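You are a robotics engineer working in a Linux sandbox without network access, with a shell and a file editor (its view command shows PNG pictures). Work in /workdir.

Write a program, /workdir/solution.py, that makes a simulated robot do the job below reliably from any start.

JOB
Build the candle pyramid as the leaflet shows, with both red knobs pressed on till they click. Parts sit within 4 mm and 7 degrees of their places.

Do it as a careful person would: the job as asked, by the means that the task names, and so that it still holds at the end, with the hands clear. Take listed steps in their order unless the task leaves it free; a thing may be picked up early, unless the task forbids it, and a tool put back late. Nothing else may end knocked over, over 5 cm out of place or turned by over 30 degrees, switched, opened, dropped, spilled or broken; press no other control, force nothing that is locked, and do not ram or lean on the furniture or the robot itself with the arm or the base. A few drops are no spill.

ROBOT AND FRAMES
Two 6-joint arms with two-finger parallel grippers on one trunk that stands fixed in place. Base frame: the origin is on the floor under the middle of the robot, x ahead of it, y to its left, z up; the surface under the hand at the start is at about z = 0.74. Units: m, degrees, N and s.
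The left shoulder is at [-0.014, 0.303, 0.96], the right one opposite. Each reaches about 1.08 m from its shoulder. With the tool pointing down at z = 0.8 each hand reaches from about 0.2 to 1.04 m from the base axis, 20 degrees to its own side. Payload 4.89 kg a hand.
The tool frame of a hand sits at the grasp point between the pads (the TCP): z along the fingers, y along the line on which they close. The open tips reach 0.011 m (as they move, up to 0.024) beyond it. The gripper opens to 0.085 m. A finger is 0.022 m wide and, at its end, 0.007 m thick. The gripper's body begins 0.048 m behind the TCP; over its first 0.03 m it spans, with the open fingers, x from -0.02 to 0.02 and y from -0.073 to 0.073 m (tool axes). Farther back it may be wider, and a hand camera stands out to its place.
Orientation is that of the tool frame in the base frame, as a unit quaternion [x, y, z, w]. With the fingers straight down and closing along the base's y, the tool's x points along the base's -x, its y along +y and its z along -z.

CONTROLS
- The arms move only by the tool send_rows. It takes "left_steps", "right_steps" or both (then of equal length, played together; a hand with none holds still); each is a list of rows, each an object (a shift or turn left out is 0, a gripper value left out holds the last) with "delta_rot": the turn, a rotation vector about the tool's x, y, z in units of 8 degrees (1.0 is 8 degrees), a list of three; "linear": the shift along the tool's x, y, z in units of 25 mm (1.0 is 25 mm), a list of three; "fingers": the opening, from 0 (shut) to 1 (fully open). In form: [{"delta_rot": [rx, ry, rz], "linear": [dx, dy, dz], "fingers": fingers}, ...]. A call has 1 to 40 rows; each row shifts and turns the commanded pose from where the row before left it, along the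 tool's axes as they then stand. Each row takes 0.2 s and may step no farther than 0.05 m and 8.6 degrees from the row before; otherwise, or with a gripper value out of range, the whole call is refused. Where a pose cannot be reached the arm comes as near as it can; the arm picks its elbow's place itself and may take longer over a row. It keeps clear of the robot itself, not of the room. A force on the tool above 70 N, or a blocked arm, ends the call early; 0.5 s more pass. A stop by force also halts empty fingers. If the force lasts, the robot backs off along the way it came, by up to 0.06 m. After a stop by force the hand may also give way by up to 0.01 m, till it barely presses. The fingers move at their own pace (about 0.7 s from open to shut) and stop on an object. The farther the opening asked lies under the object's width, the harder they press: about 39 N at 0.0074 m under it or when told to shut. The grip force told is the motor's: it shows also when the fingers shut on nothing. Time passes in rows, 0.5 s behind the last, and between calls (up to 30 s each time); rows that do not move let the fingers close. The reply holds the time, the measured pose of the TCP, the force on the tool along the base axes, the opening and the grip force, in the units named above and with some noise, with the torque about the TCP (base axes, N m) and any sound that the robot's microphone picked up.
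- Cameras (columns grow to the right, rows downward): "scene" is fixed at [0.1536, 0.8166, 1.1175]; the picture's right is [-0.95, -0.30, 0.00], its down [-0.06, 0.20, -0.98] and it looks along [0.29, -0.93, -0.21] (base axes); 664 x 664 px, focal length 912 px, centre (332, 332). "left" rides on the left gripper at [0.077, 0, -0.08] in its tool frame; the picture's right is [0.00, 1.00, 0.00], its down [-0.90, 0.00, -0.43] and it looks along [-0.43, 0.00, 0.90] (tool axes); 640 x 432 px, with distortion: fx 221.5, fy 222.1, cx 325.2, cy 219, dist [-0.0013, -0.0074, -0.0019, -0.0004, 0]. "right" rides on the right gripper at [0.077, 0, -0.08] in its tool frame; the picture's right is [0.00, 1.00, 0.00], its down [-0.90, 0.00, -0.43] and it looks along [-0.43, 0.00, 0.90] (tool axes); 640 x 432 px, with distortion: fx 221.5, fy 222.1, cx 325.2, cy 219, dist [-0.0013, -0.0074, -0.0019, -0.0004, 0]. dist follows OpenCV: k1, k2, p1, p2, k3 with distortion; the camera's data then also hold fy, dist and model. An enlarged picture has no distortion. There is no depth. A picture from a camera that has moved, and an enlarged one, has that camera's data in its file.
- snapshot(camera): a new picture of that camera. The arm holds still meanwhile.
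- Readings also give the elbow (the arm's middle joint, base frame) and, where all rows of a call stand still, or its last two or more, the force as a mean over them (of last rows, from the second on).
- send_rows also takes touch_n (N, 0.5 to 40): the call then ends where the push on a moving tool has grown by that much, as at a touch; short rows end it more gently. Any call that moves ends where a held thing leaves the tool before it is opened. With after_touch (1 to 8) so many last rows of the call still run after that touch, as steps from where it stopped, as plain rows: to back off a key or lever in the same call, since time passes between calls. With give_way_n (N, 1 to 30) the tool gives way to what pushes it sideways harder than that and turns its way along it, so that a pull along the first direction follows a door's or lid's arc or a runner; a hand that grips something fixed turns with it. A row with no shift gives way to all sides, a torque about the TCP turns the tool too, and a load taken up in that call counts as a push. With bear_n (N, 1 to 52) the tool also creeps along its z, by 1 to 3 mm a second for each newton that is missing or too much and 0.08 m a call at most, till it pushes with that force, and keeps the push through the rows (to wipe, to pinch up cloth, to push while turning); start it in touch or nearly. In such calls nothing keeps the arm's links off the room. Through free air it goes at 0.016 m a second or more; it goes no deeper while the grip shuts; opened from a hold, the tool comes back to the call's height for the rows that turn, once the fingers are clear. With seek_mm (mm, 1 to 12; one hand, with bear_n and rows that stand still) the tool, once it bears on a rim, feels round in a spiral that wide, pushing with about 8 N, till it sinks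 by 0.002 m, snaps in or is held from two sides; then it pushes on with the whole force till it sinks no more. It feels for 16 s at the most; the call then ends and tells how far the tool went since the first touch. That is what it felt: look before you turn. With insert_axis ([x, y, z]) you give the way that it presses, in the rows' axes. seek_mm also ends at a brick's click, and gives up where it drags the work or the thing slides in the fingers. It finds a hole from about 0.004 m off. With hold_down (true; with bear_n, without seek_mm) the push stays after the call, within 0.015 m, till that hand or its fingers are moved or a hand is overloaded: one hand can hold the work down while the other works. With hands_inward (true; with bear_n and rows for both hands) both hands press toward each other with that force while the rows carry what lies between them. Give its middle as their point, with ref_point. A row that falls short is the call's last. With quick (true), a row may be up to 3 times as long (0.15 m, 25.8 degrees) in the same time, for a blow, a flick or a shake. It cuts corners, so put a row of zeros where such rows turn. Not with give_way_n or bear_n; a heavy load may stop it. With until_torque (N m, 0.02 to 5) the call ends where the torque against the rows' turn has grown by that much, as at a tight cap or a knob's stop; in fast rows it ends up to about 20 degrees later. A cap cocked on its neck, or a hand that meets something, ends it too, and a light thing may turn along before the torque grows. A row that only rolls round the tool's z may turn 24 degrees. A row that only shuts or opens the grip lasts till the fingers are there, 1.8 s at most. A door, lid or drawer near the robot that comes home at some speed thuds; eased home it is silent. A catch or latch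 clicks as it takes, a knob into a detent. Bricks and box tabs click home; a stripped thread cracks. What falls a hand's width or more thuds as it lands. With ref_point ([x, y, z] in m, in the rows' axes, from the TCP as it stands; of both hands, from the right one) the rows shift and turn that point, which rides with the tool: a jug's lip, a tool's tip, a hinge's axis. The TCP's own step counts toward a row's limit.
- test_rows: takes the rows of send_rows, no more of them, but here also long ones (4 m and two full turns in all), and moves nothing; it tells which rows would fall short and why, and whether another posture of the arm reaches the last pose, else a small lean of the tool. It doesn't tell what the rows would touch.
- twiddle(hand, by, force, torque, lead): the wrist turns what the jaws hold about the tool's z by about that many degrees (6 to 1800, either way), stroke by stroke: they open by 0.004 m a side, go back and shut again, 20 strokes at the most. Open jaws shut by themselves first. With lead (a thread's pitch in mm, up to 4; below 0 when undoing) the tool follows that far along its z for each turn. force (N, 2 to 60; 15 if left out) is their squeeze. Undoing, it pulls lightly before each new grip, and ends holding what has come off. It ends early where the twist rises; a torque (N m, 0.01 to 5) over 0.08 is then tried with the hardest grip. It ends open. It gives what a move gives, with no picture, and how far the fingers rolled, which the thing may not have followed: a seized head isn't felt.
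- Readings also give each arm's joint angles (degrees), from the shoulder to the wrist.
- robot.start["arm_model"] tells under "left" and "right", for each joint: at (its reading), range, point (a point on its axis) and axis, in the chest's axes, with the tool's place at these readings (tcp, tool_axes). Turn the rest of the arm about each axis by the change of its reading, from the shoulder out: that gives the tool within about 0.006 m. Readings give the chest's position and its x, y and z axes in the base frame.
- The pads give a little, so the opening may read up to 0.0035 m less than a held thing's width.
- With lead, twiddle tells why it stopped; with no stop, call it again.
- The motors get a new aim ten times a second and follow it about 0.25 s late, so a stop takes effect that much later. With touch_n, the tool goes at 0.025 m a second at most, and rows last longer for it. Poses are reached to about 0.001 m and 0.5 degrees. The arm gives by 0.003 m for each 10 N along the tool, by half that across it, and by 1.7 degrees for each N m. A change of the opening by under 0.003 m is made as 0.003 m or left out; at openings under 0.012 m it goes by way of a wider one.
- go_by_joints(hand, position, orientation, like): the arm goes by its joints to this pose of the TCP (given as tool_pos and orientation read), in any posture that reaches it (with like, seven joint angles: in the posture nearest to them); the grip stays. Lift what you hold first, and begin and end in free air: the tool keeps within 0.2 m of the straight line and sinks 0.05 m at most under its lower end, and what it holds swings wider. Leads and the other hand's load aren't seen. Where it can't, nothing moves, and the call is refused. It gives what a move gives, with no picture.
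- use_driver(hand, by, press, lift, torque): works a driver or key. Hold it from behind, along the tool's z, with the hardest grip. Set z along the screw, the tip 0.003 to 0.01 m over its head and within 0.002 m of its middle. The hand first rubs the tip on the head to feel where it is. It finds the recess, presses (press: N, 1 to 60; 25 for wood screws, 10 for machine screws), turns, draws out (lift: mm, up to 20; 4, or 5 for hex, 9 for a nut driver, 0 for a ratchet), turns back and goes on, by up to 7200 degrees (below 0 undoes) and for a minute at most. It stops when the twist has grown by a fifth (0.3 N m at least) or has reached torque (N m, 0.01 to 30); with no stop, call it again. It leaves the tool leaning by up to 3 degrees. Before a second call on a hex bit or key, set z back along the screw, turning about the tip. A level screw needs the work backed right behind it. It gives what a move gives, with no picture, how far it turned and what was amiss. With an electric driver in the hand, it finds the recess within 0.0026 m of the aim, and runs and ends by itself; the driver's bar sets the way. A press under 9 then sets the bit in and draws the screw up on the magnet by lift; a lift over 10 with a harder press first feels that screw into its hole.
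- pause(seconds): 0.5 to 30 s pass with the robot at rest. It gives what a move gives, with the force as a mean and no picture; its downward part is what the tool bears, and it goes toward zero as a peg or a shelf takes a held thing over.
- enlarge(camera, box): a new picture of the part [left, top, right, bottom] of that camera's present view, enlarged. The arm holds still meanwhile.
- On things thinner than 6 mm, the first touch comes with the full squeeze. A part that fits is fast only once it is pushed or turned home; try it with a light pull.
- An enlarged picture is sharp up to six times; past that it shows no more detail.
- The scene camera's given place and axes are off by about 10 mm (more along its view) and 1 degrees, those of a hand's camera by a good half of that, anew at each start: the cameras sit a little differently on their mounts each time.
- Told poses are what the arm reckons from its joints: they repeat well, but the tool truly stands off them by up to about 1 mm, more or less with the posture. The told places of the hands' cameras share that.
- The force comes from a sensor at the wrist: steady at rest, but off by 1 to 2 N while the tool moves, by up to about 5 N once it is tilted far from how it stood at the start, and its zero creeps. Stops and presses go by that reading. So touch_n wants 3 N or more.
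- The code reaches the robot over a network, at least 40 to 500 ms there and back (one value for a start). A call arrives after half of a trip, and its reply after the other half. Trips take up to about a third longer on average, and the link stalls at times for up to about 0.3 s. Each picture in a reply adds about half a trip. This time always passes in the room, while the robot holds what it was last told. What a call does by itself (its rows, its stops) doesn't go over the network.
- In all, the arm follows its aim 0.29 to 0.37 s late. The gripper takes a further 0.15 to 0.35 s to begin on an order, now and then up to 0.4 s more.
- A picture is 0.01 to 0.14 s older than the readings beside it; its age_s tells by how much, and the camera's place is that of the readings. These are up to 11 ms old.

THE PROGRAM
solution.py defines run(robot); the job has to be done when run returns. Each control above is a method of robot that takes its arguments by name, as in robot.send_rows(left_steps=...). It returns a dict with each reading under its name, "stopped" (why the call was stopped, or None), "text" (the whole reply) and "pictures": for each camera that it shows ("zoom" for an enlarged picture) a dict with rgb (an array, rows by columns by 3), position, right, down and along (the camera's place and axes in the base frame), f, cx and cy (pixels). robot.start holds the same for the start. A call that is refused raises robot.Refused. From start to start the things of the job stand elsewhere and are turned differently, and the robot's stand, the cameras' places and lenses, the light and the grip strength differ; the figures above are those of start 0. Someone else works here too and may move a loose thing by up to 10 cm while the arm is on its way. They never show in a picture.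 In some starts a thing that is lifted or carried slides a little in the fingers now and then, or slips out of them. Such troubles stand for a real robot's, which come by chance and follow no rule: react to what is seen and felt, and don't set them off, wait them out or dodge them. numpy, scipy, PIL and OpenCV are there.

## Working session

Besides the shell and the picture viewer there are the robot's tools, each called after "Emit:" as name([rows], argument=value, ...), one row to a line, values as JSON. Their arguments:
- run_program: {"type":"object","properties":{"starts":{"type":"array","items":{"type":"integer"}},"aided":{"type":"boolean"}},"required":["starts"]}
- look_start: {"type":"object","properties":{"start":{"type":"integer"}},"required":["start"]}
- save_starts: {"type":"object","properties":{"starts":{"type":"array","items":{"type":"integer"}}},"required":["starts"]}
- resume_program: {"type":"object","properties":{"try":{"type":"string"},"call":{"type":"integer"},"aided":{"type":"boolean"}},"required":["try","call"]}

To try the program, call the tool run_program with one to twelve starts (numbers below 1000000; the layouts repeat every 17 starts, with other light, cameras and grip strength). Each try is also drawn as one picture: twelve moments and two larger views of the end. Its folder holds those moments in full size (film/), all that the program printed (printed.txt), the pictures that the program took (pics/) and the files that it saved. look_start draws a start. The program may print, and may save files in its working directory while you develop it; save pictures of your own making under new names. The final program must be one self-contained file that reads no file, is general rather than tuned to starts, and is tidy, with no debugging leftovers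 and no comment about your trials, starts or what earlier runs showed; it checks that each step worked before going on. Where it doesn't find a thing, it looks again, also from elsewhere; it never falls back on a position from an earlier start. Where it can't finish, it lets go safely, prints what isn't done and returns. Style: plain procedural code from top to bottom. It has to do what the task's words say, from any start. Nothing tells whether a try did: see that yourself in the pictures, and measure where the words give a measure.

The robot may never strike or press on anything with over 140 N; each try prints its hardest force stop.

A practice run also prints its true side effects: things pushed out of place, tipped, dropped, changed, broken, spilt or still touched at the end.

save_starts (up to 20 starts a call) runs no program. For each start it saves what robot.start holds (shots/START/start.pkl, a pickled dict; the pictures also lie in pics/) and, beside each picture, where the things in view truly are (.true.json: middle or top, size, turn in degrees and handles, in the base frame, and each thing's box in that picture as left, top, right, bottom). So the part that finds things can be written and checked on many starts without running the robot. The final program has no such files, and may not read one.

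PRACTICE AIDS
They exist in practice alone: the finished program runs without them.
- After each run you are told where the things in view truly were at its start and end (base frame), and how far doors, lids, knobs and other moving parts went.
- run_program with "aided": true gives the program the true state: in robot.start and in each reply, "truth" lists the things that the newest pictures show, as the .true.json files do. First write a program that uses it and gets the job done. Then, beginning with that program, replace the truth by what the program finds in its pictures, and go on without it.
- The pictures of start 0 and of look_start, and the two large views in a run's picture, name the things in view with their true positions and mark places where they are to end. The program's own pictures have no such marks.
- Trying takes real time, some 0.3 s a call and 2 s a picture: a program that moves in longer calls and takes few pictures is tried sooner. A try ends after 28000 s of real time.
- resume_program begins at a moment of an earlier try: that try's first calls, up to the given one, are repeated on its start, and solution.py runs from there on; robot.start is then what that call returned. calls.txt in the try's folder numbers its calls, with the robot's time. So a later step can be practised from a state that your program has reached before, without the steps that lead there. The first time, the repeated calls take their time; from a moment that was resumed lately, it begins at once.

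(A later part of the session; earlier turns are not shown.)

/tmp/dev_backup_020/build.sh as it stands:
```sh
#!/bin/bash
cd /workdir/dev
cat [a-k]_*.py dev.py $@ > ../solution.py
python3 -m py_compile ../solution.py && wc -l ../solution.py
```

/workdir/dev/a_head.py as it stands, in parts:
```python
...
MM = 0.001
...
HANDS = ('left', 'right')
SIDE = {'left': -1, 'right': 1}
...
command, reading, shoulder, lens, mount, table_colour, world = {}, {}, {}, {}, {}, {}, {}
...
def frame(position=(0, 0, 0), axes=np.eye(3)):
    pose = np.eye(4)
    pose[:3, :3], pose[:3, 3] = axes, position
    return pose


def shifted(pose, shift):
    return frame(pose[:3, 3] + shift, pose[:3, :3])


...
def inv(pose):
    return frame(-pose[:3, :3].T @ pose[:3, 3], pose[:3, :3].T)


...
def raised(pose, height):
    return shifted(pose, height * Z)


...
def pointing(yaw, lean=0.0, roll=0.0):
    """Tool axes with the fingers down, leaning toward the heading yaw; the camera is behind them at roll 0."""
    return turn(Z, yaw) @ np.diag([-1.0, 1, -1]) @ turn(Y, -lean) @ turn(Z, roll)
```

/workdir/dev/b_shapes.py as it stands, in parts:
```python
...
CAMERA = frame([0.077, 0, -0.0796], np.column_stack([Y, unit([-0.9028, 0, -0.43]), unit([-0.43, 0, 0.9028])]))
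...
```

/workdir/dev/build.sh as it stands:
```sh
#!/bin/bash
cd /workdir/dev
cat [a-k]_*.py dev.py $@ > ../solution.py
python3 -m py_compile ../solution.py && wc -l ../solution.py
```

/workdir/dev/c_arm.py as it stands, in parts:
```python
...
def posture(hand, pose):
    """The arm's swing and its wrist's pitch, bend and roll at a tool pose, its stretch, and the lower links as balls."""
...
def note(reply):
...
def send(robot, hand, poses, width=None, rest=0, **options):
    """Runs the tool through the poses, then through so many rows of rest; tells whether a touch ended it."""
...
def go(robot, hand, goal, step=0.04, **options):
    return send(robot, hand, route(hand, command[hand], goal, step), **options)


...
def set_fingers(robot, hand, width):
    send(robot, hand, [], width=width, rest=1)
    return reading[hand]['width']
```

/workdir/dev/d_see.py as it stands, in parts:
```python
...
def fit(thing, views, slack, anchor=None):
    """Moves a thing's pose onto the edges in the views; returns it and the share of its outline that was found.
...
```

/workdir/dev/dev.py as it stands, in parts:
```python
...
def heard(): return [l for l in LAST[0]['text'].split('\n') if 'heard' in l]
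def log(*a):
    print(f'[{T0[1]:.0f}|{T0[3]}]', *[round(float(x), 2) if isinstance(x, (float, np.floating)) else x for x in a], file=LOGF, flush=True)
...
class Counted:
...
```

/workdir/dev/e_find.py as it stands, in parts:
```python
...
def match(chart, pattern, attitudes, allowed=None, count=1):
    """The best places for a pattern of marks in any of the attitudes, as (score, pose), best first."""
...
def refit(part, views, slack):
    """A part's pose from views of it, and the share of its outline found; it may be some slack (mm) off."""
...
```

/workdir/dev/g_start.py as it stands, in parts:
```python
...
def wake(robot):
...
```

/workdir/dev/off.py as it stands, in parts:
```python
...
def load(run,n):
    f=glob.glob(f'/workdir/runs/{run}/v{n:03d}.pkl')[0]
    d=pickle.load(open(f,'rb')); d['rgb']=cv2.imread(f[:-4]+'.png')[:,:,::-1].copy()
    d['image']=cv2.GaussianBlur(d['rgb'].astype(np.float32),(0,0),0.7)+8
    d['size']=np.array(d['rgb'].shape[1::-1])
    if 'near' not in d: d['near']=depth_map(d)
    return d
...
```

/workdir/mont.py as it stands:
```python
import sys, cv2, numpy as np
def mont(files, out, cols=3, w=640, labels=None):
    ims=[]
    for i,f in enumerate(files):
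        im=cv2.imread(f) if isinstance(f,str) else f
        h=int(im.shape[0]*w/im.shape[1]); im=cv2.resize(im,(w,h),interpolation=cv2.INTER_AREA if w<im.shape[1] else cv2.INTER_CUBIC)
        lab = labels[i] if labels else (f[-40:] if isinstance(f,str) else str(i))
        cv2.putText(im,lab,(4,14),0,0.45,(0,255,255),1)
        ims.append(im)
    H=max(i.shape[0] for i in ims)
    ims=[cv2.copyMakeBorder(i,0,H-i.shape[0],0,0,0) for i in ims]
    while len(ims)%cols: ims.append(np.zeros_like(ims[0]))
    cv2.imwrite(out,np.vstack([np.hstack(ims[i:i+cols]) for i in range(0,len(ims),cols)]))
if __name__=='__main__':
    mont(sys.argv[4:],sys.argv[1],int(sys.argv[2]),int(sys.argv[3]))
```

View /workdir/v/m.png

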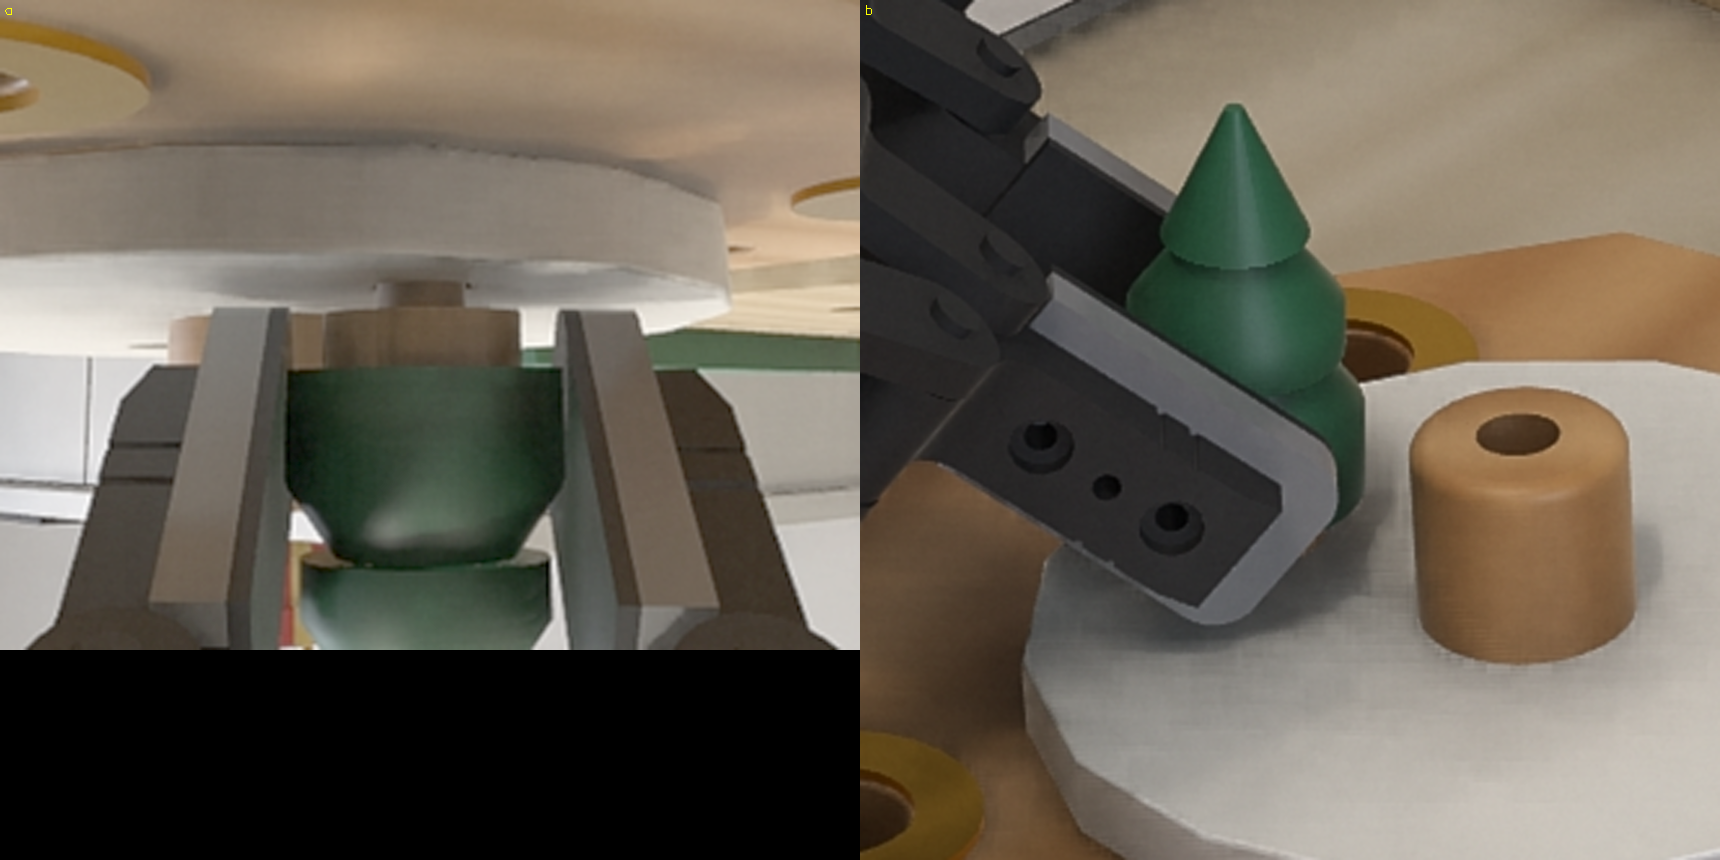

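```bash
cd /workdir/dev; grep mount ../runs/021_start*/log.txt | cut -c1-220; cat > /tmp/peek.py <<'E'
def run(robot):
    r = Counted(robot)
    note(r.start)
    def shots(tag):
        p = r.enlarge(camera='left', box=[260, 220, 390, 330])['pictures']['zoom']
        cv2.imwrite(f'peek_hand{tag}.png', p['rgb'][:, :, ::-1])
    command['left'] = reading['left']['pose']; top = command['left']
    for h in HANDS: shoulder[h] = np.array([.06, -.42 * SIDE[h], .96])
    shots(0)
    for k in range(1, 13):
        send(r, 'left', [raised(top, -0.001 * k)], rest=3)
        log(k, (reading['left']['pose'] - top)[:3, 3] / MM, reading['left']['force'], r.last['left_ft_torque'], reading['left']['width'] / MM, heard()); shots(k)
        if reading['left']['force'][2] > 14: break
    set_fingers(r, 'left', 0.038); shots(13)
E
./build.sh /tmp/peek.py
```

```text
../runs/021_start1/log.txt:[30|23] mount right 5 [ -1.47  -5.08 -14.5 ] [-0.11  0.23 -0.14] [0.64 0.06 0.75] -53.19 0.96
../runs/021_start1/log.txt:[73|55] mount left 6 [3.14 4.13 3.29] [-0.41  0.1   0.24] [0.65 0.07 0.76] -52.42 0.71
../runs/021_start10/log.txt:[26|23] mount right 6 [-0.58  2.61  6.14] [ 0.37 -0.15 -0.  ] [0.64 0.06 0.77] -32.84 0.94
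../runs/021_start10/log.txt:[67|55] mount left 6 [-3.81 -2.24 -1.85] [ 0.5  -0.27 -0.6 ] [0.64 0.05 0.76] -33.27 0.82
../runs/021_start13/log.txt:[32|20] mount right 5 [-1.92 -5.14  3.54] [-0.07 -0.04  0.1 ] [ 0.48 -0.33  0.76] -134.45 0.71
../runs/021_start13/log.txt:[80|49] mount left 6 [ 2.37 -1.74  4.84] [-0.06 -0.07  0.5 ] [ 0.48 -0.32  0.76] -133.37 0.95
../runs/021_start3/log.txt:[34|23] mount right 6 [ 2.09 -0.45  0.37] [-0.53 -0.1   0.12] [0.75 0.04 0.76] -40.44 1.05
../runs/021_start3/log.txt:[84|55] mount left 6 [ 4.15 -0.93  4.11] [0.03 0.03 0.14] [0.75 0.04 0.76] -41.14 0.8
../runs/021_start5/log.txt:[27|23] mount right 6 [-3.33 -0.85 -0.78] [0.56 0.24 0.39] [0.63 0.21 0.76] -49.55 0.87
../runs/021_start5/log.txt:[66|55] mount left 6 [-0.47  0.33  8.66] [-0.59 -0.13  0.23] [0.64 0.21 0.77] -49.42 1.18
../runs/021_start7/log.txt:[32|23] mount right 6 [5.32 3.15 6.04] [-0.21  0.63  0.56] [0.71 0.12 0.76] -121.98 1.14
../runs/021_start7/log.txt:[80|55] mount left 6 [ 5.36 -2.79  5.35] [ 0.34 -0.07 -0.14] [0.71 0.11 0.77] -122.02 1.02
1763 ../solution.py
```

Emit:
resume_program(try="runs/021_start10", call=139)

```text
start 10: the program ran to its end; ended at 211 s after 27 calls; force stops 0; side effects: none; picture: runs/024_start10/film.png
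truly, at the start (base frame, m): pyramid base middle [0.642, 0.056, 0.751], turned -33.0 degrees; thin candle middle [0.436, 0.244, 0.778], turned -47.0 degrees; thin candle middle [0.484, 0.193, 0.778], turned -47.0 degrees; thin candle middle [0.476, 0.283, 0.778], turned -47.0 degrees; thin candle middle [0.524, 0.232, 0.778], turned -47.0 degrees; turned pillar middle [0.5, 0.34, 0.814], turned -47.0 degrees; turned pillar middle [0.583, 0.253, 0.814], turned -47.0 degrees; wooden tree middle [0.324, 0.158, 0.751], turned -32.0 degrees; wooden snowman middle [0.518, 0.07, 0.751], turned -152.0 degrees; thin spindle middle [0.542, 0.296, 0.817], turned -47.0 degrees; white turntable middle [0.771, -0.131, 0.767], turned -45.0 degrees; green beam middle [0.741, -0.218, 0.764], turned -45.0 degrees; vane wheel middle [0.977, -0.187, 0.778], turned -90.0 degrees; round knob middle [0.821, -0.23, 0.768], turned 135.0 degrees; round knob middle [0.855, -0.331, 0.768], turned -101.0 degrees; green t-shirt middle [0.614, 0.416, 0.775], its own corners (two of the hem, then the upper outer ends) [[0.56, 0.332, 0.742], [0.634, 0.386, 0.741], [0.715, 0.417, 0.741], [0.521, 0.461, 0.741]], the middle of its top edge [0.655, 0.512, 0.748], 22% lying open
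truly, at the end (base frame, m): pyramid base middle [0.642, 0.056, 0.751], turned -33.0 degrees; thin candle middle [0.436, 0.244, 0.778], turned -47.0 degrees; thin candle middle [0.484, 0.193, 0.778], turned -47.0 degrees; thin candle middle [0.476, 0.283, 0.778], turned -47.0 degrees; thin candle middle [0.524, 0.232, 0.778], turned -47.0 degrees; turned pillar middle [0.5, 0.34, 0.814], turned -47.0 degrees; turned pillar middle [0.583, 0.253, 0.814], turned -47.0 degrees; wooden tree middle [0.657, 0.086, 0.791], turned -43.0 degrees; wooden snowman middle [0.518, 0.07, 0.751], turned -152.0 degrees; thin spindle middle [0.542, 0.296, 0.817], turned -47.0 degrees; white turntable middle [0.641, 0.056, 0.771], turned -28.0 degrees; green beam middle [0.741, -0.218, 0.764], turned -45.0 degrees; vane wheel middle [0.977, -0.187, 0.778], turned -90.0 degrees; round knob middle [0.821, -0.23, 0.768], turned 135.0 degrees; round knob middle [0.855, -0.331, 0.768], turned -101.0 degrees; pyramid leaflet middle [0.849, 0.216, 0.873], turned -49.0 degrees
```

```bash
cd /workdir; cat runs/024_start10/log.txt; python3 -c "
import cv2,sys,os
from mont import mont
ks=[k for k in (0,3,4,5,6,7,8,9,10,11,12,13) if os.path.exists(f'runs/024_start10/peek_hand{k}.png')]
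ims=[cv2.imread(f'runs/024_start10/peek_hand{k}.png') for k in ks]
ims=[(255*(a/255.)**0.7).astype('uint8') for a in ims]
mont(ims,'v/m.png',4,440,[str(k) for k in ks])"
```

```text
[191|2] 1 [ 0.  -0.5 -0.9] [-1.4 -0.2  3.4] [0.47, -0.12, 0.1] 25.3 []
[192|4] 2 [ 0.  -0.2 -2. ] [-1.5 -0.7  3.4] [0.5, -0.12, 0.12] 25.3 []
[194|6] 3 [ 0.  -0.3 -2.8] [-2.1 -0.4  3.4] [0.46, -0.17, 0.19] 25.3 []
[196|8] 4 [ 0.1 -0.3 -3.9] [-1.6 -0.1  3.5] [0.46, -0.13, 0.12] 25.3 []
[197|10] 5 [ 0.  -0.4 -5. ] [-1.5 -0.2  3.7] [0.49, -0.13, 0.11] 25.3 []
[199|12] 6 [-0.1 -0.3 -6. ] [-1.4 -0.2  3.9] [0.52, -0.12, 0.09] 25.3 []
[200|14] 7 [ 0.  -0.3 -6.8] [-1.2 -0.6  4.1] [0.57, -0.1, 0.08] 25.3 []
[202|16] 8 [ 0.  -0.3 -6.8] [-1.1 -0.6  4.1] [0.57, -0.09, 0.07] 25.3 []
[204|18] 9 [-0.1 -0.2 -8.2] [-0.7 -0.7  6. ] [0.54, -0.06, 0.06] 25.3 []
[205|20] 10 [ 0.   0.  -8.5] [-0.9 -0.9  6.6] [0.52, -0.06, 0.06] 25.3 []
[207|22] 11 [ 0.   0.1 -8.6] [-1.1 -0.9  9.1] [0.46, 0.04, 0.01] 25.3 []
[209|24] 12 [ 0.   0.1 -8.7] [-2.   1.2 12. ] [0.51, 0.06, 0.02] 25.3 []
```

View /workdir/v/m.png

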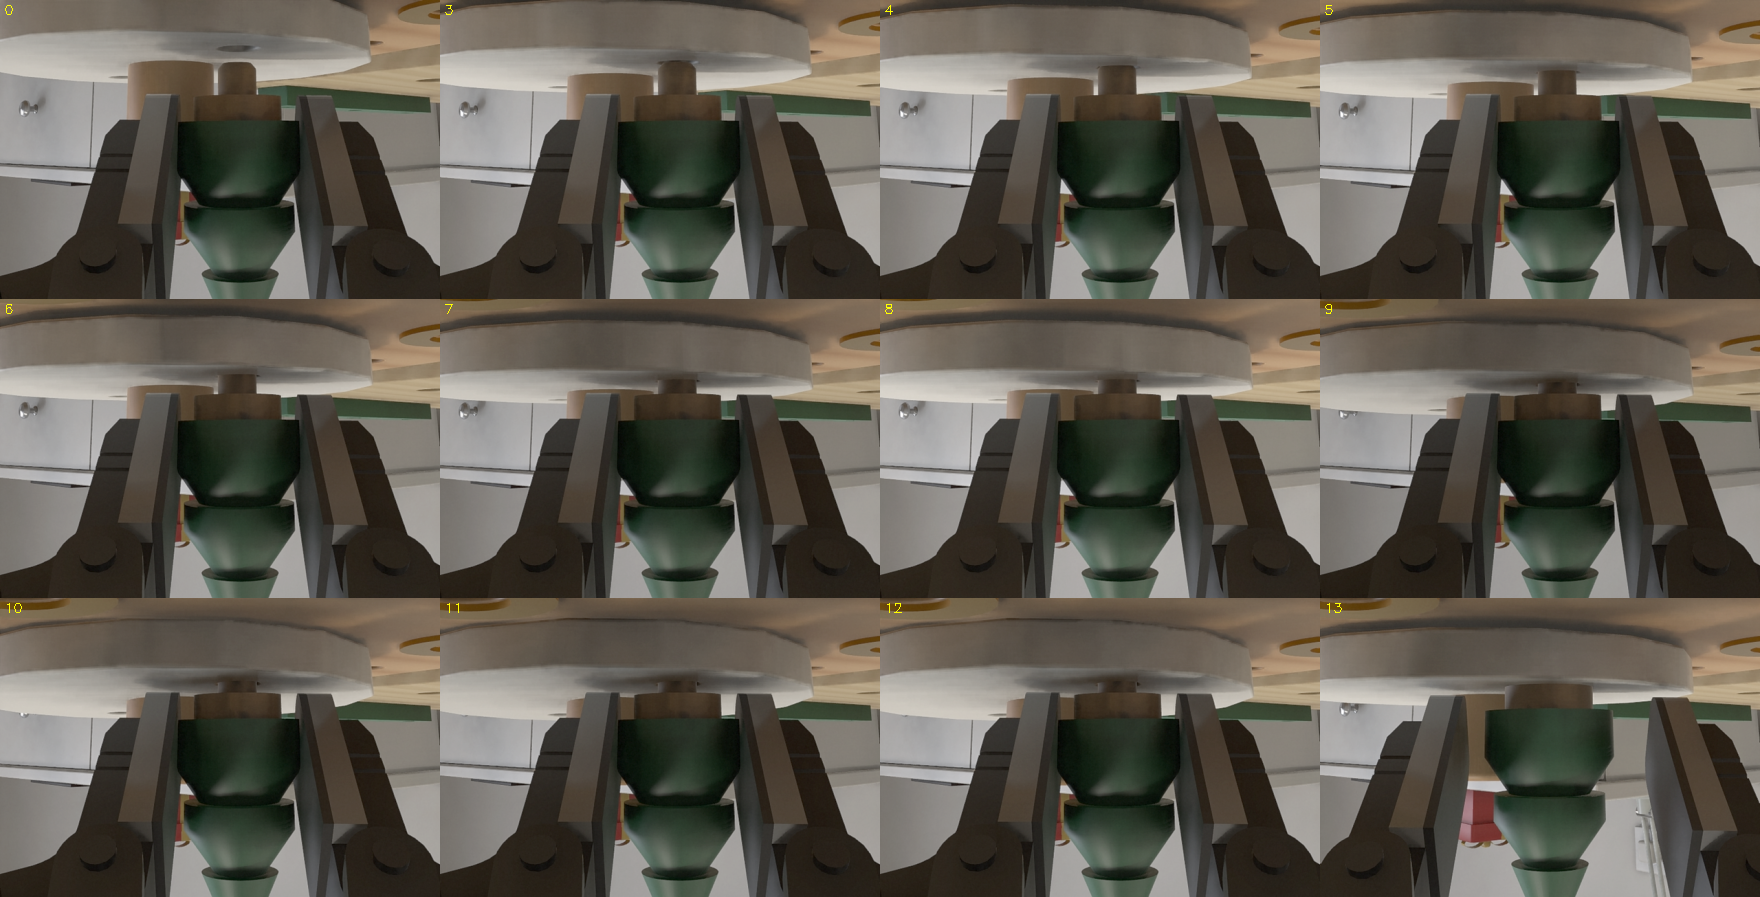

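```bash
cd /workdir/dev; ls ../runs/021_start10/pics | head -8; ls ../runs/021_start10/pics | wc -l; cat $(ls ../runs/021_start10/pics/*.json | sed -n 20p); cat > t26.py <<'E'
from off import *
for run in ('021_start10','021_start13','021_start5','021_start1','021_start3','021_start7'):
    J=[json.load(open(f)) for f in sorted(glob.glob(f'/workdir/runs/{run}/pics/*zoom*.json'))]
    D=[]
    for n in range(1,400):
        try: v=pickle.load(open(f'/workdir/runs/{run}/v{n:03d}.pkl','rb'))
        except FileNotFoundError: break
        c=v['tool']@CAMERA
        j=[j for j in J if abs(j['f']-v['f'])<0.02 and abs(j['cx']-0.5-v['centre'][0])<0.06]
        if not j: continue
        j=min(j,key=lambda j:np.linalg.norm(j['position']-c[:3,3]))
        P=frame(j['position'],np.column_stack([j['right'],j['down'],j['along']]))
        d=inv(c)@P; D.append(np.r_[d[:3,3]/MM,Rotation.from_matrix(d[:3,:3]).as_rotvec(degrees=True),n])
    D=np.array(D); print(run,len(D)); 
    if len(D): print(' mean',D.mean(0).round(2),'\n std',D.std(0).round(2),'\n max',abs(D).max(0).round(2))
E
python3 t26.py
```

```text
000_left.json
000_left.png
000_right.json
000_right.png
000_scene.json
000_scene.png
003_zoom.json
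003_zoom.png
354
{"position": [0.7254, 0.0922, 1.0461], "right": [0.1195, -0.989, 0.0871], "down": [-0.9529, -0.0897, 0.2898], "along": [-0.2788, -0.1177, -0.9531], "f": 536.4, "cx": 328.7, "cy": 231.3, "age_s": 0.044}021_start10 174
 mean [ 0.69  0.13  0.12 -0.04 -0.   -0.03 87.5 ] 
 std [ 0.69  0.63  0.52  0.08  0.06  0.06 50.23] 
 max [  1.78   1.55   1.74   0.51   0.17   0.41 174.  ]
021_start13 166
 mean [-0.37 -0.19  0.31 -0.06 -0.08  0.09 83.5 ] 
 std [ 0.71  0.67  0.39  0.07  0.06  0.05 47.92] 
 max [  2.2    2.03   1.59   0.23   0.24   0.22 166.  ]
021_start5 120
 mean [ 0.08 -0.48 -0.15 -0.03 -0.1   0.07 60.5 ] 
 std [ 0.74  0.73  0.55  0.06  0.07  0.07 34.64] 
 max [  1.7    1.72   1.56   0.17   0.23   0.41 120.  ]
021_start1 141
 mean [-0.06  0.64  0.47  0.01 -0.03 -0.02 71.  ] 
 std [ 0.66  0.62  0.39  0.05  0.06  0.05 40.7 ] 
 max [  1.67   1.88   1.39   0.15   0.17   0.12 141.  ]
021_start3 185
 mean [ 0.27 -0.11  0.13  0.01 -0.02 -0.02 93.  ] 
 std [ 0.79  0.74  0.45  0.07  0.09  0.07 53.4 ] 
 max [  1.69   1.62   1.44   0.22   0.26   0.18 185.  ]
021_start7 149
 mean [ 0.08  0.04  0.4  -0.04 -0.02  0.04 75.  ] 
 std [ 0.86  0.65  0.42  0.06  0.06  0.06 43.01] 
 max [  1.91   1.9    1.3    0.18   0.18   0.15 149.  ]
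```

```bash
cd /workdir/dev; cat > /tmp/peek.py <<'E'
def run(robot):
    r = Counted(robot)
    wake(r)
    for hand in HANDS:
      home = frame([0.55, -0.25 * SIDE[hand], 0.95], pointing(0))
      go(r, hand, home, rest=3)
      for d, rest in (((0.08, 0, 0), 0), ((0, 0, 0), 0), ((0, 0.08, 0), 0), ((0, 0, 0), 1), ((0.08, 0, 0), 1), ((0, 0, 0), 2), ((0, 0, 0.08), 2), ((0, 0, 0), 0)):
        goal = shifted(home, d)
        go(r, hand, goal, rest=rest)
        out = [(r.last['time'], (reading[hand]['pose'] - goal)[:3, 3] / MM)]
        for k in range(4):
            if k == 3: r.pause(seconds=1.5)
            e = r.enlarge(camera=hand, box=[200, 100, 300, 200]); p = e['pictures']['zoom']
            cam = frame(p['position'], np.column_stack([p['right'], p['down'], p['along']]))
            out.append((e.get('time'), ((cam @ inv(CAMERA)) - goal)[:3, 3] / MM, (np.array(e[hand + '_tool_pos']) - goal[:3, 3]) / MM if hand + '_tool_pos' in e else None))
        log(hand, d, rest)
        for o in out: log('    ', *o)
    log(e.keys(), p.keys(), e['text'])
E
./build.sh /tmp/peek.py
```

```text
1767 ../solution.py
```

Emit:
run_program(starts=[10])

```text
start 10: the program ran to its end; ended at 68 s after 98 calls; force stops 0; side effects: none; picture: runs/025_start10/film.png
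truly, at the start (base frame, m): pyramid base middle [0.642, 0.056, 0.751], turned -33.0 degrees; thin candle middle [0.436, 0.244, 0.778], turned -47.0 degrees; thin candle middle [0.484, 0.193, 0.778], turned -47.0 degrees; thin candle middle [0.476, 0.283, 0.778], turned -47.0 degrees; thin candle middle [0.524, 0.232, 0.778], turned -47.0 degrees; turned pillar middle [0.5, 0.34, 0.814], turned -47.0 degrees; turned pillar middle [0.583, 0.253, 0.814], turned -47.0 degrees; wooden tree middle [0.324, 0.158, 0.751], turned -32.0 degrees; wooden snowman middle [0.518, 0.07, 0.751], turned -152.0 degrees; thin spindle middle [0.542, 0.296, 0.817], turned -47.0 degrees; white turntable middle [0.771, -0.131, 0.767], turned -45.0 degrees; green beam middle [0.741, -0.218, 0.764], turned -45.0 degrees; vane wheel middle [0.977, -0.187, 0.778], turned -90.0 degrees; round knob middle [0.821, -0.23, 0.768], turned 135.0 degrees; round knob middle [0.855, -0.331, 0.768], turned -101.0 degrees; green t-shirt middle [0.614, 0.416, 0.775], its own corners (two of the hem, then the upper outer ends) [[0.56, 0.332, 0.742], [0.634, 0.386, 0.741], [0.715, 0.417, 0.741], [0.521, 0.461, 0.741]], the middle of its top edge [0.655, 0.512, 0.748], 22% lying open
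truly, at the end (base frame, m): pyramid base middle [0.642, 0.056, 0.751], turned -33.0 degrees; thin candle middle [0.436, 0.244, 0.778], turned -47.0 degrees; thin candle middle [0.484, 0.193, 0.778], turned -47.0 degrees; thin candle middle [0.476, 0.283, 0.778], turned -47.0 degrees; thin candle middle [0.524, 0.232, 0.778], turned -47.0 degrees; turned pillar middle [0.5, 0.34, 0.814], turned -47.0 degrees; turned pillar middle [0.583, 0.253, 0.814], turned -47.0 degrees; wooden tree middle [0.324, 0.158, 0.751], turned -32.0 degrees; wooden snowman middle [0.518, 0.07, 0.751], turned -152.0 degrees; thin spindle middle [0.542, 0.296, 0.817], turned -47.0 degrees; white turntable middle [0.771, -0.131, 0.767], turned -45.0 degrees; green beam middle [0.741, -0.218, 0.764], turned -45.0 degrees; vane wheel middle [0.977, -0.187, 0.778], turned -90.0 degrees; round knob middle [0.821, -0.23, 0.768], turned 135.0 degrees; round knob middle [0.855, -0.331, 0.768], turned -101.0 degrees; small peg board middle [0.48, 0.238, 0.749], turned -47.0 degrees
```

```bash
cd /workdir; sed 's/\[[0-9]*|[0-9]*\] *//; s/  */ /g' runs/025_start10/log.txt | head -48; tail -12 runs/025_start10/log.txt | cut -c1-400
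```

```text
left (0.08, 0, 0) 0
3.4 [ 0.6 -0.4 0.3]
None [1.17 1.26 0.07] None
None [0.79 1.27 0.4 ] None
None [1.05 1.06 0.25] None
None [0.86 1.06 0.27] None
left (0, 0, 0) 0
7.1 [ 0.3 -0.3 0.2]
None [0.31 0.98 0.51] None
None [0.62 0.89 0.43] None
None [0.69 0.99 0.5 ] None
None [0.92 0.87 0.54] None
left (0, 0.08, 0) 0
11.0 [0.7 0.1 0.2]
None [ 1. 1.53 -0.01] None
None [ 0.98 1.31 -0.03] None
None [ 0.96 1.34 -0.13] None
None [ 0.96 1.16 -0.13] None
left (0, 0, 0) 1
15.2 [ 0.5 -0.5 0.2]
None [0.85 0.89 0.05] None
None [0.86 0.98 0.05] None
None [0.87 1.07 0.06] None
None [0.86 1.07 0.17] None
left (0.08, 0, 0) 1
19.1 [ 0.6 -0.2 0.4]
None [0.85 1.05 0.16] None
None [0.86 1.05 0.07] None
None [0.78 1.05 0.09] None
None [0.68 1.05 0.08] None
left (0, 0, 0) 2
23.2 [ 0.2 -0.9 0.5]
None [0.37 0.59 0.47] None
None [0.46 0.59 0.35] None
None [0.45 0.6 0.45] None
None [0.45 0.59 0.35] None
left (0, 0, 0.08) 2
27.6 [ 0.6 -0.4 0.5]
None [0.77 0.67 0.37] None
None [0.77 0.67 0.27] None
None [0.87 0.67 0.27] None
None [0.77 0.67 0.28] None
left (0, 0, 0) 0
31.5 [ 0.3 -0.6 0.2]
None [0.69 0.48 0.2 ] None
None [0.54 0.48 0.45] None
None [0.65 0.48 0.45] None
None [0.65 0.48 0.56] None
[62|92]      61.5 [-0.4  0.1  0.1]
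[62|92]      None [ 0.56 -0.11  0.05] None
[62|92]      None [ 0.56 -0.11  0.05] None
[62|92]      None [ 0.56 -0.11  0.05] None
[62|92]      None [ 0.57 -0.01  0.05] None
[66|98] right (0, 0, 0) 0
[66|98]      65.5 [-0.4 -0.1 -0.1]
[66|98]      None [ 0.38 -0.02 -0.22] None
[66|98]      None [-0.03 -0.02 -0.04] None
[66|98]      None [ 0.17 -0.02 -0.04] None
[66|98]      None [ 0.07 -0.02  0.06] None
[66|98] dict_keys(['stopped', 'text', '4.36 times; it has an f, cx and cy of its own', 'pictures']) dict_keys(['position', 'right', 'down', 'along', 'f', 'cx', 'cy', 'age_s', 'rgb']) 4.36 times; it has an f, cx and cy of its own
```

```bash
cd /workdir/dev; cat > t26.py <<'E'
from off import *
def data(run):
    J=[json.load(open(f)) for f in sorted(glob.glob(f'/workdir/runs/{run}/pics/*zoom*.json'))]
    D=[]
    for n in range(1,400):
        try: v=pickle.load(open(f'/workdir/runs/{run}/v{n:03d}.pkl','rb'))
        except FileNotFoundError: break
        c=v['tool']@CAMERA
        j=[j for j in J if abs(j['f']-v['f'])<0.02 and abs(j['cx']-0.5-v['centre'][0])<0.06]
        if not j: continue
        j=min(j,key=lambda j:np.linalg.norm(j['position']-c[:3,3]))
        P=frame(j['position'],np.column_stack([j['right'],j['down'],j['along']]))
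        D.append((n,v['hand'],v['tool'],P,v['width']))
    return D
if __name__=='__main__':
  for run in ('021_start10','021_start13','021_start5'):
    D=data(run)
    for h in HANDS:
        E=[d for d in D if d[1]==h]
        y=np.array([(P-T@CAMERA)[:3,3]/MM for _,_,T,P,w in E])
        R=np.array([T[:3,:3] for _,_,T,P,w in E]); p=np.array([T[:3,3] for _,_,T,P,w in E])
        A=np.vstack([np.hstack([r,np.eye(3)]) for r in R]); 
        for name,M in (('tool',A[:,:3]),('base',A[:,3:]),('both',A)):
            x=np.linalg.lstsq(M,y.ravel(),rcond=None)[0]; print(run,h,len(E),name,x.round(2),'rms',np.std(M@x-y.ravel()).round(2))
    if run=='021_start10':
        for n,h,T,P,w in D[:45]: print(n,h,T[:3,3].round(3),posture(h,T)[0].round(),((P-T@CAMERA)[:3,3]/MM).round(1),round(w*1000))
E
python3 t26.py
```

```text
021_start10 left 140 tool [-0.13  0.89  0.07] rms 0.57
021_start10 left 140 base [ 0.12  1.32 -0.09] rms 0.25
021_start10 left 140 both [-0.02 -0.   -0.28  0.12  1.33 -0.36] rms 0.25
021_start10 right 34 tool [-0.36 -0.12 -0.01] rms 0.27
021_start10 right 34 base [0.43 0.06 0.03] rms 0.24
021_start10 right 34 both [-0.05 -0.11  0.01  0.36  0.12  0.04] rms 0.24
1 left [0.557 0.436 1.014] [ 18.  -0.  90. -18.] [0.3 1.1 0.2] 60
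2 right [ 0.508 -0.016  0.936] [ 29. -25.  89.  -1.] [-0.1  0.2 -0.1] 60
3 right [0.664 0.012 0.958] [ 25.   0.  90. -85.] [ 0.5  0.  -0.1] 60
4 right [0.697 0.065 0.95 ] [  28.    0.   90. -153.] [0.3 0.2 0.1] 60
5 right [0.647 0.066 0.937] [30. 15. 90. -1.] [ 0.3 -0.  -0.3] 60
6 right [0.608 0.107 0.959] [34. -0. 90. 83.] [ 0.8 -0.3 -0.2] 60
7 right [0.641 0.092 0.955] [ 31. -10.  90. 151.] [-0.1  0.2 -0.2] 60
8 right [0.581 0.051 1.051] [31. -0. 90. -1.] [ 0.5 -0.  -0.1] 60
9 right [ 0.412 -0.105  1.051] [ 25. -12.  88.  -7.] [ 0.5  0.1 -0. ] 60
10 right [ 0.613 -0.263  1.051] [ 2. -4. 90. -3.] [ 0.4  0.  -0.1] 60
11 right [ 0.808 -0.144  1.05 ] [11.  8. 90.  0.] [0.7 0.  0. ] 60
12 left [0.496 0.118 0.937] [-19. -25.  89.  -3.] [-0.2  1.4  0.1] 60
13 left [0.612 0.009 0.96 ] [-25.   0.  90.  82.] [-0.2  1.2  0.1] 60
14 left [0.674 0.015 0.951] [-23.   0.  90. 150.] [-0.2  1.8  0.1] 60
15 left [0.645 0.055 0.939] [-21.  15.  90.  -2.] [-0.2  1.2  0.2] 60
16 left [0.655 0.111 0.961] [-16.  -0.  90. -87.] [-0.3  1.2 -0.3] 60
17 left [0.662 0.075 0.956] [ -18.  -10.   89. -154.] [-0.   1.5 -0.3] 60
18 left [0.582 0.051 1.05 ] [-23.  -0.  90.  -2.] [ 0.1  1.2 -0.2] 60
19 left [0.388 0.174 1.05 ] [-16. -12.  88. -10.] [ 0.   1.6 -0.1] 60
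20 left [0.559 0.365 1.05 ] [10. -4. 89. -6.] [-0.1  0.9 -0.2] 60
21 left [0.772 0.282 1.049] [-0.  8. 90. -1.] [-0.1  1.3 -0. ] 60
22 left [ 0.788 -0.094  0.832] [-27.  -8.  90.  -2.] [ 0.2  1.9 -0.4] 60
23 left [ 0.751 -0.164  0.833] [-32.  -8.  91.   4.] [ 0.2  1.7 -0.1] 60
24 left [0.7   0.081 0.915] [-17.  -8.  90.  -1.] [0.  1.3 0.2] 20
25 left [0.675 0.004 0.915] [-24.  -8.  91.   6.] [ 0.2  1.6 -0.3] 20
26 left [0.64  0.057 0.825] [-21.  -8.  90.   3.] [ 0.   1.4 -0.2] 20
27 left [0.646 0.095 0.872] [-18.  -7.  91.   9.] [ 0.2  1.3 -0.2] 34
28 left [0.633 0.016 0.872] [-25.  -7.  92.  15.] [0.4 1.4 0.2] 34
29 left [0.313 0.093 0.812] [-58.  13. 135. -72.] [-0.3  1.2  0.1] 60
30 left [0.257 0.149 0.812] [-60.  16. 135. -68.] [ 0.2  1.2 -0.2] 60
31 left [0.698 0.098 0.908] [  0.   2.  38. -92.] [ 0.2  1.5 -0.2] 25
32 left [0.618 0.1   0.908] [  0.   2.  38. -93.] [-0.1  1.4 -0.6] 25
33 left [0.659 0.099 0.817] [  0.   2.  38. -92.] [ 0.   1.4 -0.3] 25
34 left [0.698 0.047 0.894] [ -4.  -5.  38. -85.] [ 0.4  1.8 -0.3] 38
35 left [0.618 0.05  0.894] [ -5.  -5.  38. -84.] [ 0.2  1.7 -0.4] 38
36 left [0.698 0.048 0.883] [ -4.  -5.  38. -85.] [0.2 1.4 0.2] 38
37 left [0.618 0.049 0.883] [ -5.  -6.  38. -84.] [0.4 1.6 0. ] 38
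38 right [0.53  0.098 1.05 ] [37.  0. 90. -1.] [ 0.7 -0.2 -0.3] 60
39 right [ 0.362 -0.056  1.05 ] [ 33. -12.  89.  -7.] [0.6 0.4 0.1] 60
40 right [ 0.563 -0.214  1.05 ] [ 8. -4. 90. -4.] [0.2 0.3 0.2] 60
41 right [ 0.758 -0.095  1.05 ] [15.  8. 90.  0.] [0.2 0.2 0.4] 60
42 left [0.532 0.099 1.051] [-21.   0.  90.  -4.] [ 0.2  1.4 -0.2] 60
43 left [0.339 0.223 1.05 ] [ -9. -11.  86. -16.] [ 0.1  1.4 -0. ] 60
44 left [0.51  0.414 1.049] [17. -4. 90. -8.] [-0.1  1.1  0. ] 60
45 left [0.722 0.329 1.049] [ 4.  8. 90. -1.] [-0.2  1.7  0.2] 60
021_start13 left 31 tool [-1.06 -1.29  0.45] rms 0.67
021_start13 left 31 base [-0.03 -2.06 -0.32] rms 0.22
021_start13 left 31 both [-0.14 -0.01  0.05 -0.12 -1.97 -0.28] rms 0.22
021_start13 right 135 tool [ 0.29 -0.16  0.34] rms 0.33
021_start13 right 135 base [-0.6  -0.19 -0.36] rms 0.21
021_start13 right 135 both [-0.09  0.03 -0.39 -0.66 -0.2  -0.75] rms 0.2
021_start5 left 74 tool [ 0.88 -0.14 -0.  ] rms 0.62
021_start5 left 74 base [-1.49 -0.15 -0.21] rms 0.2
021_start5 left 74 both [-0.07  0.03 -0.29 -1.51 -0.15 -0.49] rms 0.19
021_start5 right 46 tool [-0.13  0.42  0.19] rms 0.24
021_start5 right 46 base [-0.11  0.47 -0.19] rms 0.21
021_start5 right 46 both [-0.17  0.04 -0.22 -0.22  0.38 -0.41] rms 0.2
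```

```bash
cd /workdir; python3 - <<'E'
import glob,re
out={}
for f in sorted(glob.glob('runs/0[12]*/log.txt')):
    kind=None
    for l in open(f):
        m=re.match(r'\[\d+\|?\d*\] (\w+) \(',l)
        if m: kind=m.group(1)
        m=re.search(r'lower \[([^\]]*)\] \[([^\]]*)\] (\w+)',l)
        if m and kind: out.setdefault(kind,[]).append((f.split('/')[1][:3]+'/'+f.split('start')[1].split('/')[0],float(m.group(1).split()[2]),float(m.group(2).split()[2])))
for k,v in out.items(): print(k,' '.join(f'{a}:{b:.1f}' for a,b,c in v if a[:3]>='014' or k in('tree','snowman')))
E
cd dev; cat > t27.py <<'E'
from t26 import *
for run in ('021_start10','021_start13','021_start5'):
    D=data(run)
    for h in HANDS:
        E=[d for d in D if d[1]==h]
        y=np.array([Rotation.from_matrix((P@inv(T@CAMERA))[:3,:3]).as_rotvec(degrees=True) for _,_,T,P,w in E])
        R=np.array([T[:3,:3] for _,_,T,P,w in E])
        A=np.vstack([np.hstack([r,np.eye(3)]) for r in R]); 
        for name,M in (('tool',A[:,:3]),('base',A[:,3:]),('both',A)):
            x=np.linalg.lstsq(M,y.ravel(),rcond=None)[0]; print(run,h,len(E),name,x.round(3),'rms',np.std(M@x-y.ravel()).round(3))
E
python3 t27.py
```

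```text
turntable 015/0:5.2 015/13:0.0 021/1:5.8 021/10:6.2 021/13:0.3 021/3:-0.3 021/5:-0.1 021/7:-0.1
tree 012/7:22.8 012/7:23.0 012/7:22.6 012/7:23.0 012/7:22.8 012/7:22.9 012/7:23.0 013/7:0.9 013/9:1.9 015/0:-0.0 015/0:2.2 021/1:0.0 021/10:1.9 021/13:-0.2 021/3:0.4 021/7:0.6
snowman 013/9:-0.1 015/0:0.4 015/13:5.2 015/13:-0.1 021/1:-0.3 021/10:3.8 021/13:0.5 021/3:-0.5 021/5:0.7 021/7:-0.3 021/7:0.6
candle 015/0:6.4 015/0:-0.4 015/0:-1.2 015/0:7.5 021/1:-0.0 021/1:-0.6 021/1:-0.0 021/1:8.8 021/13:-0.1 021/13:-0.2 021/13:0.1 021/13:-0.6 021/3:7.8 021/3:7.9 021/3:0.7 021/3:0.3 021/7:7.2 021/7:6.7 021/7:6.5 021/7:0.4
pillar 015/0:0.3 017/0:1.6 018/0:-0.2 021/1:0.3 021/1:0.4 021/13:-0.2 021/13:-0.2 021/3:-0.7 021/3:-0.4 021/7:-0.2 021/7:-0.3
spindle 018/0:-0.2 021/1:0.3 021/13:1.3 021/3:0.1 021/7:0.5
beam 019/0:-3.9 019/0:-0.0 021/1:-3.2 021/1:-0.1 021/13:0.1 021/3:-3.6 021/3:0.3 021/7:-3.3 021/7:0.5
knob 020/0:0.9 020/0:1.1 021/1:1.5 021/1:1.1 021/3:1.9 021/3:1.4 021/7:0.5 021/7:0.3
wheel 020/0:1.6 021/1:-0.0 021/3:-1.5 021/7:-1.3
021_start10 left 140 tool [ 0.017 -0.037 -0.024] rms 0.068
021_start10 left 140 base [-0.03  -0.042  0.026] rms 0.066
021_start10 left 140 both [-0.002 -0.018  0.024 -0.033 -0.03   0.049] rms 0.066
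021_start10 right 34 tool [ 0.021 -0.029 -0.037] rms 0.051
021_start10 right 34 base [-0.019 -0.037  0.035] rms 0.05
021_start10 right 34 both [-0.008 -0.02  -0.031 -0.029 -0.023  0.004] rms 0.05
021_start13 left 31 tool [ 0.027 -0.078  0.102] rms 0.059
021_start13 left 31 base [-0.074 -0.052 -0.105] rms 0.054
021_start13 left 31 both [ 0.001 -0.022 -0.024 -0.06  -0.04  -0.129] rms 0.054
021_start13 right 135 tool [ 0.042 -0.054  0.116] rms 0.057
021_start13 right 135 base [-0.069 -0.059 -0.115] rms 0.05
021_start13 right 135 both [ 0.009 -0.017  0.055 -0.062 -0.048 -0.061] rms 0.049
021_start5 left 74 tool [ 0.05  -0.041  0.102] rms 0.06
021_start5 left 74 base [-0.068 -0.046 -0.123] rms 0.047
021_start5 left 74 both [-0.    -0.015 -0.025 -0.065 -0.035 -0.146] rms 0.046
021_start5 right 46 tool [ 0.067 -0.011  0.116] rms 0.059
021_start5 right 46 base [-0.054 -0.04  -0.122] rms 0.055
021_start5 right 46 both [ 0.017 -0.006 -0.105 -0.037 -0.025 -0.226] rms 0.055
```

```bash
cd /workdir/dev; cat > t28.py <<'E'
from t26 import *
import re
run=sys.argv[1]
D={d[0]:d for d in data(run)}
def fixed(v):
    n=v['n']; h=v['hand']
    E=np.mean([d[2]@CAMERA@inv(d[3]) for k,d in D.items() if d[1]==h and k<=n],0)
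    tool=E@D[n][3]@inv(CAMERA)
    return dict(v,tool=tool,camera=tool@v['mounts'][h])
for l in open(f'/workdir/runs/{run}/log.txt'):
    m=re.search(r'  (base|top \w+|inspect \w+) \[(\d+), (\d+)\] share ([\d.]+)',l)
    if not m: continue
    V=[load(run,int(m.group(k))) for k in (2,3)]; th=V[0]['thing']; what=m.group(1); out=[]
    for W in (V,[fixed(v) for v in V]):
        if what=='base': r=fit(th,W,(2,2,1,.15,.15,1))
        elif what[:3]=='top': r=fit(th,W,(.5,.5,.7,2,2,0) if 'spin' in what else (.5,.5,.7,.7,.7,0))
        else: r=refit(th,W,3)
        out.append(r)
    print(what,V[0]['n'],m.group(4),round(out[0][1],2),'->',round(out[1][1],2),((out[1][0]-out[0][0])[:3,3]/MM).round(1),round(V[0]['f']))
E
python3 t28.py 021_start13 | head -60
```

```text
inspect turntable 20 0.58 0.57 -> 0.55 [1.1 0.  0.1] 685
base 22 0.82 0.82 -> 0.71 [-0.1  0.1  0. ] 349
inspect turntable 25 0.59 0.59 -> 0.55 [-0.2  0.1  0. ] 446
inspect snowman 27 0.45 0.47 -> 0.49 [-0.5 -0.  -0. ] 1037
inspect turntable 31 0.55 0.55 -> 0.58 [-0.3  0.4 -0. ] 493
inspect snowman 36 0.43 0.42 -> 0.42 [-0.2  0.4 -0.3] 1083
inspect tree 40 0.15 0.13 -> 0.12 [ 1.5 -6.2  1.3] 892
inspect turntable 44 0.56 0.57 -> 0.52 [-0.2  0.  -0. ] 649
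inspect tree 47 0.57 0.57 -> 0.56 [ 0.2  0.1 -0.1] 1252
inspect candle 49 0.71 0.7 -> 0.68 [-0.1  0.1  0.5] 1136
base 51 0.7 0.7 -> 0.55 [-0.2  0.6  0. ] 403
inspect candle 54 0.74 0.65 -> 0.68 [0.1 0.  0. ] 1176
inspect candle 56 0.83 0.83 -> 0.74 [-0.4 -0.1 -0.2] 1135
base 58 0.41 0.41 -> 0.44 [ 0.8 -0.1  0. ] 824
base 66 0.51 0.51 -> 0.48 [-0.8  0.3 -0.1] 485
inspect candle 69 0.81 0.8 -> 0.74 [-0.   0.1 -1.1] 1192
inspect candle 71 0.85 0.85 -> 0.86 [-0.5  0.2  1.5] 1178
base 73 0.59 0.59 -> 0.63 [-0.1  0.2 -0. ] 607
inspect candle 76 0.81 0.81 -> 0.82 [ 0.1 -0.1 -0.4] 1252
inspect candle 78 0.86 0.86 -> 0.89 [-0.2  0.1  1.1] 1149
base 80 0.55 0.55 -> 0.51 [-0.3 -0.1  0.4] 679
inspect candle 83 0.83 0.84 -> 0.71 [ 0.  -0.4  0.3] 1192
inspect pillar 85 0.63 0.63 -> 0.75 [-0.   0.6  0. ] 911
base 87 0.56 0.56 -> 0.51 [ 0.5 -0.3 -0.5] 641
inspect pillar 90 0.61 0.62 -> 0.63 [ 0.2 -0.3 -0.2] 903
inspect pillar 92 0.62 0.62 -> 0.67 [-0.3  0.6 -0. ] 911
base 94 0.63 0.63 -> 0.53 [-0.8  0.  -0.1] 598
inspect pillar 97 0.62 0.61 -> 0.64 [-0.   0.1 -0.9] 919
inspect spindle 102 0.93 0.93 -> 0.94 [-0.  -0.8  0.3] 937
inspect turntable 104 0.51 0.53 -> 0.57 [-0.1 -0.   0.1] 786
inspect spindle 109 0.87 0.87 -> 0.88 [-0.5  0.2  0.1] 965
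inspect beam 111 0.62 0.62 -> 0.68 [ 0.3 -0.3 -0.3] 425
top pillar 113 0.51 0.51 -> 0.47 [ 0.2  0.1 -0. ] 1614
top pillar 115 0.27 0.27 -> 0.4 [-0.2  0.1  0. ] 1557
top pillar 124 0.34 0.34 -> 0.48 [-0.  -0.3 -0.1] 1612
top pillar 126 0.3 0.3 -> 0.27 [-0.  -0.1 -0.2] 1557
inspect turntable 139 0.57 0.57 -> 0.56 [-0.1 -0.1 -0.1] 913
inspect turntable 150 0.6 0.59 -> 0.55 [ 0.1  0.1 -0.1] 904
inspect turntable 162 0.54 0.54 -> 0.59 [ 0.5 -0.2  0.2] 913
```

```bash
cd /workdir/dev; python3 t28.py 021_start10 | head -14
```

```text
inspect turntable 22 0.77 0.76 -> 0.89 [-0.   0.2 -0.5] 588
base 24 0.7 0.7 -> 0.91 [-0.5  0.1  0.4] 419
inspect turntable 27 0.7 0.69 -> 0.86 [-0.1  0.3  0.2] 727
inspect tree 29 0.85 0.86 -> 0.81 [-0.6 -0.   0.8] 902
inspect turntable 31 0.77 0.77 -> 0.7 [-0.1 -0.3 -0.6] 737
inspect tree 34 0.1 0.11 -> 0.12 [ 0.4 -0.2 -0.1] 684
inspect snowman 49 0.6 0.6 -> 0.54 [ 0.2 -0.4  0.1] 767
inspect turntable 51 0.43 0.44 -> 0.59 [-0.3  0.4 -0.4] 481
inspect snowman 56 0.51 0.51 -> 0.56 [-0.2 -0.2  0.1] 669
inspect tree 60 0.06 0.03 -> 0.06 [ 2.5  0.8 -0.1] 1395
inspect turntable 75 0.79 0.79 -> 0.78 [-0.  -0.2  0.2] 894
inspect turntable 77 0.49 0.53 -> 0.56 [-0.4  0.   0.6] 602
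inspect turntable 81 0.76 0.77 -> 0.68 [ 0.   0.1 -0.1] 598
inspect turntable 83 0.48 0.53 -> 0.84 [ 0.2  0.1 -0.2] 591
```

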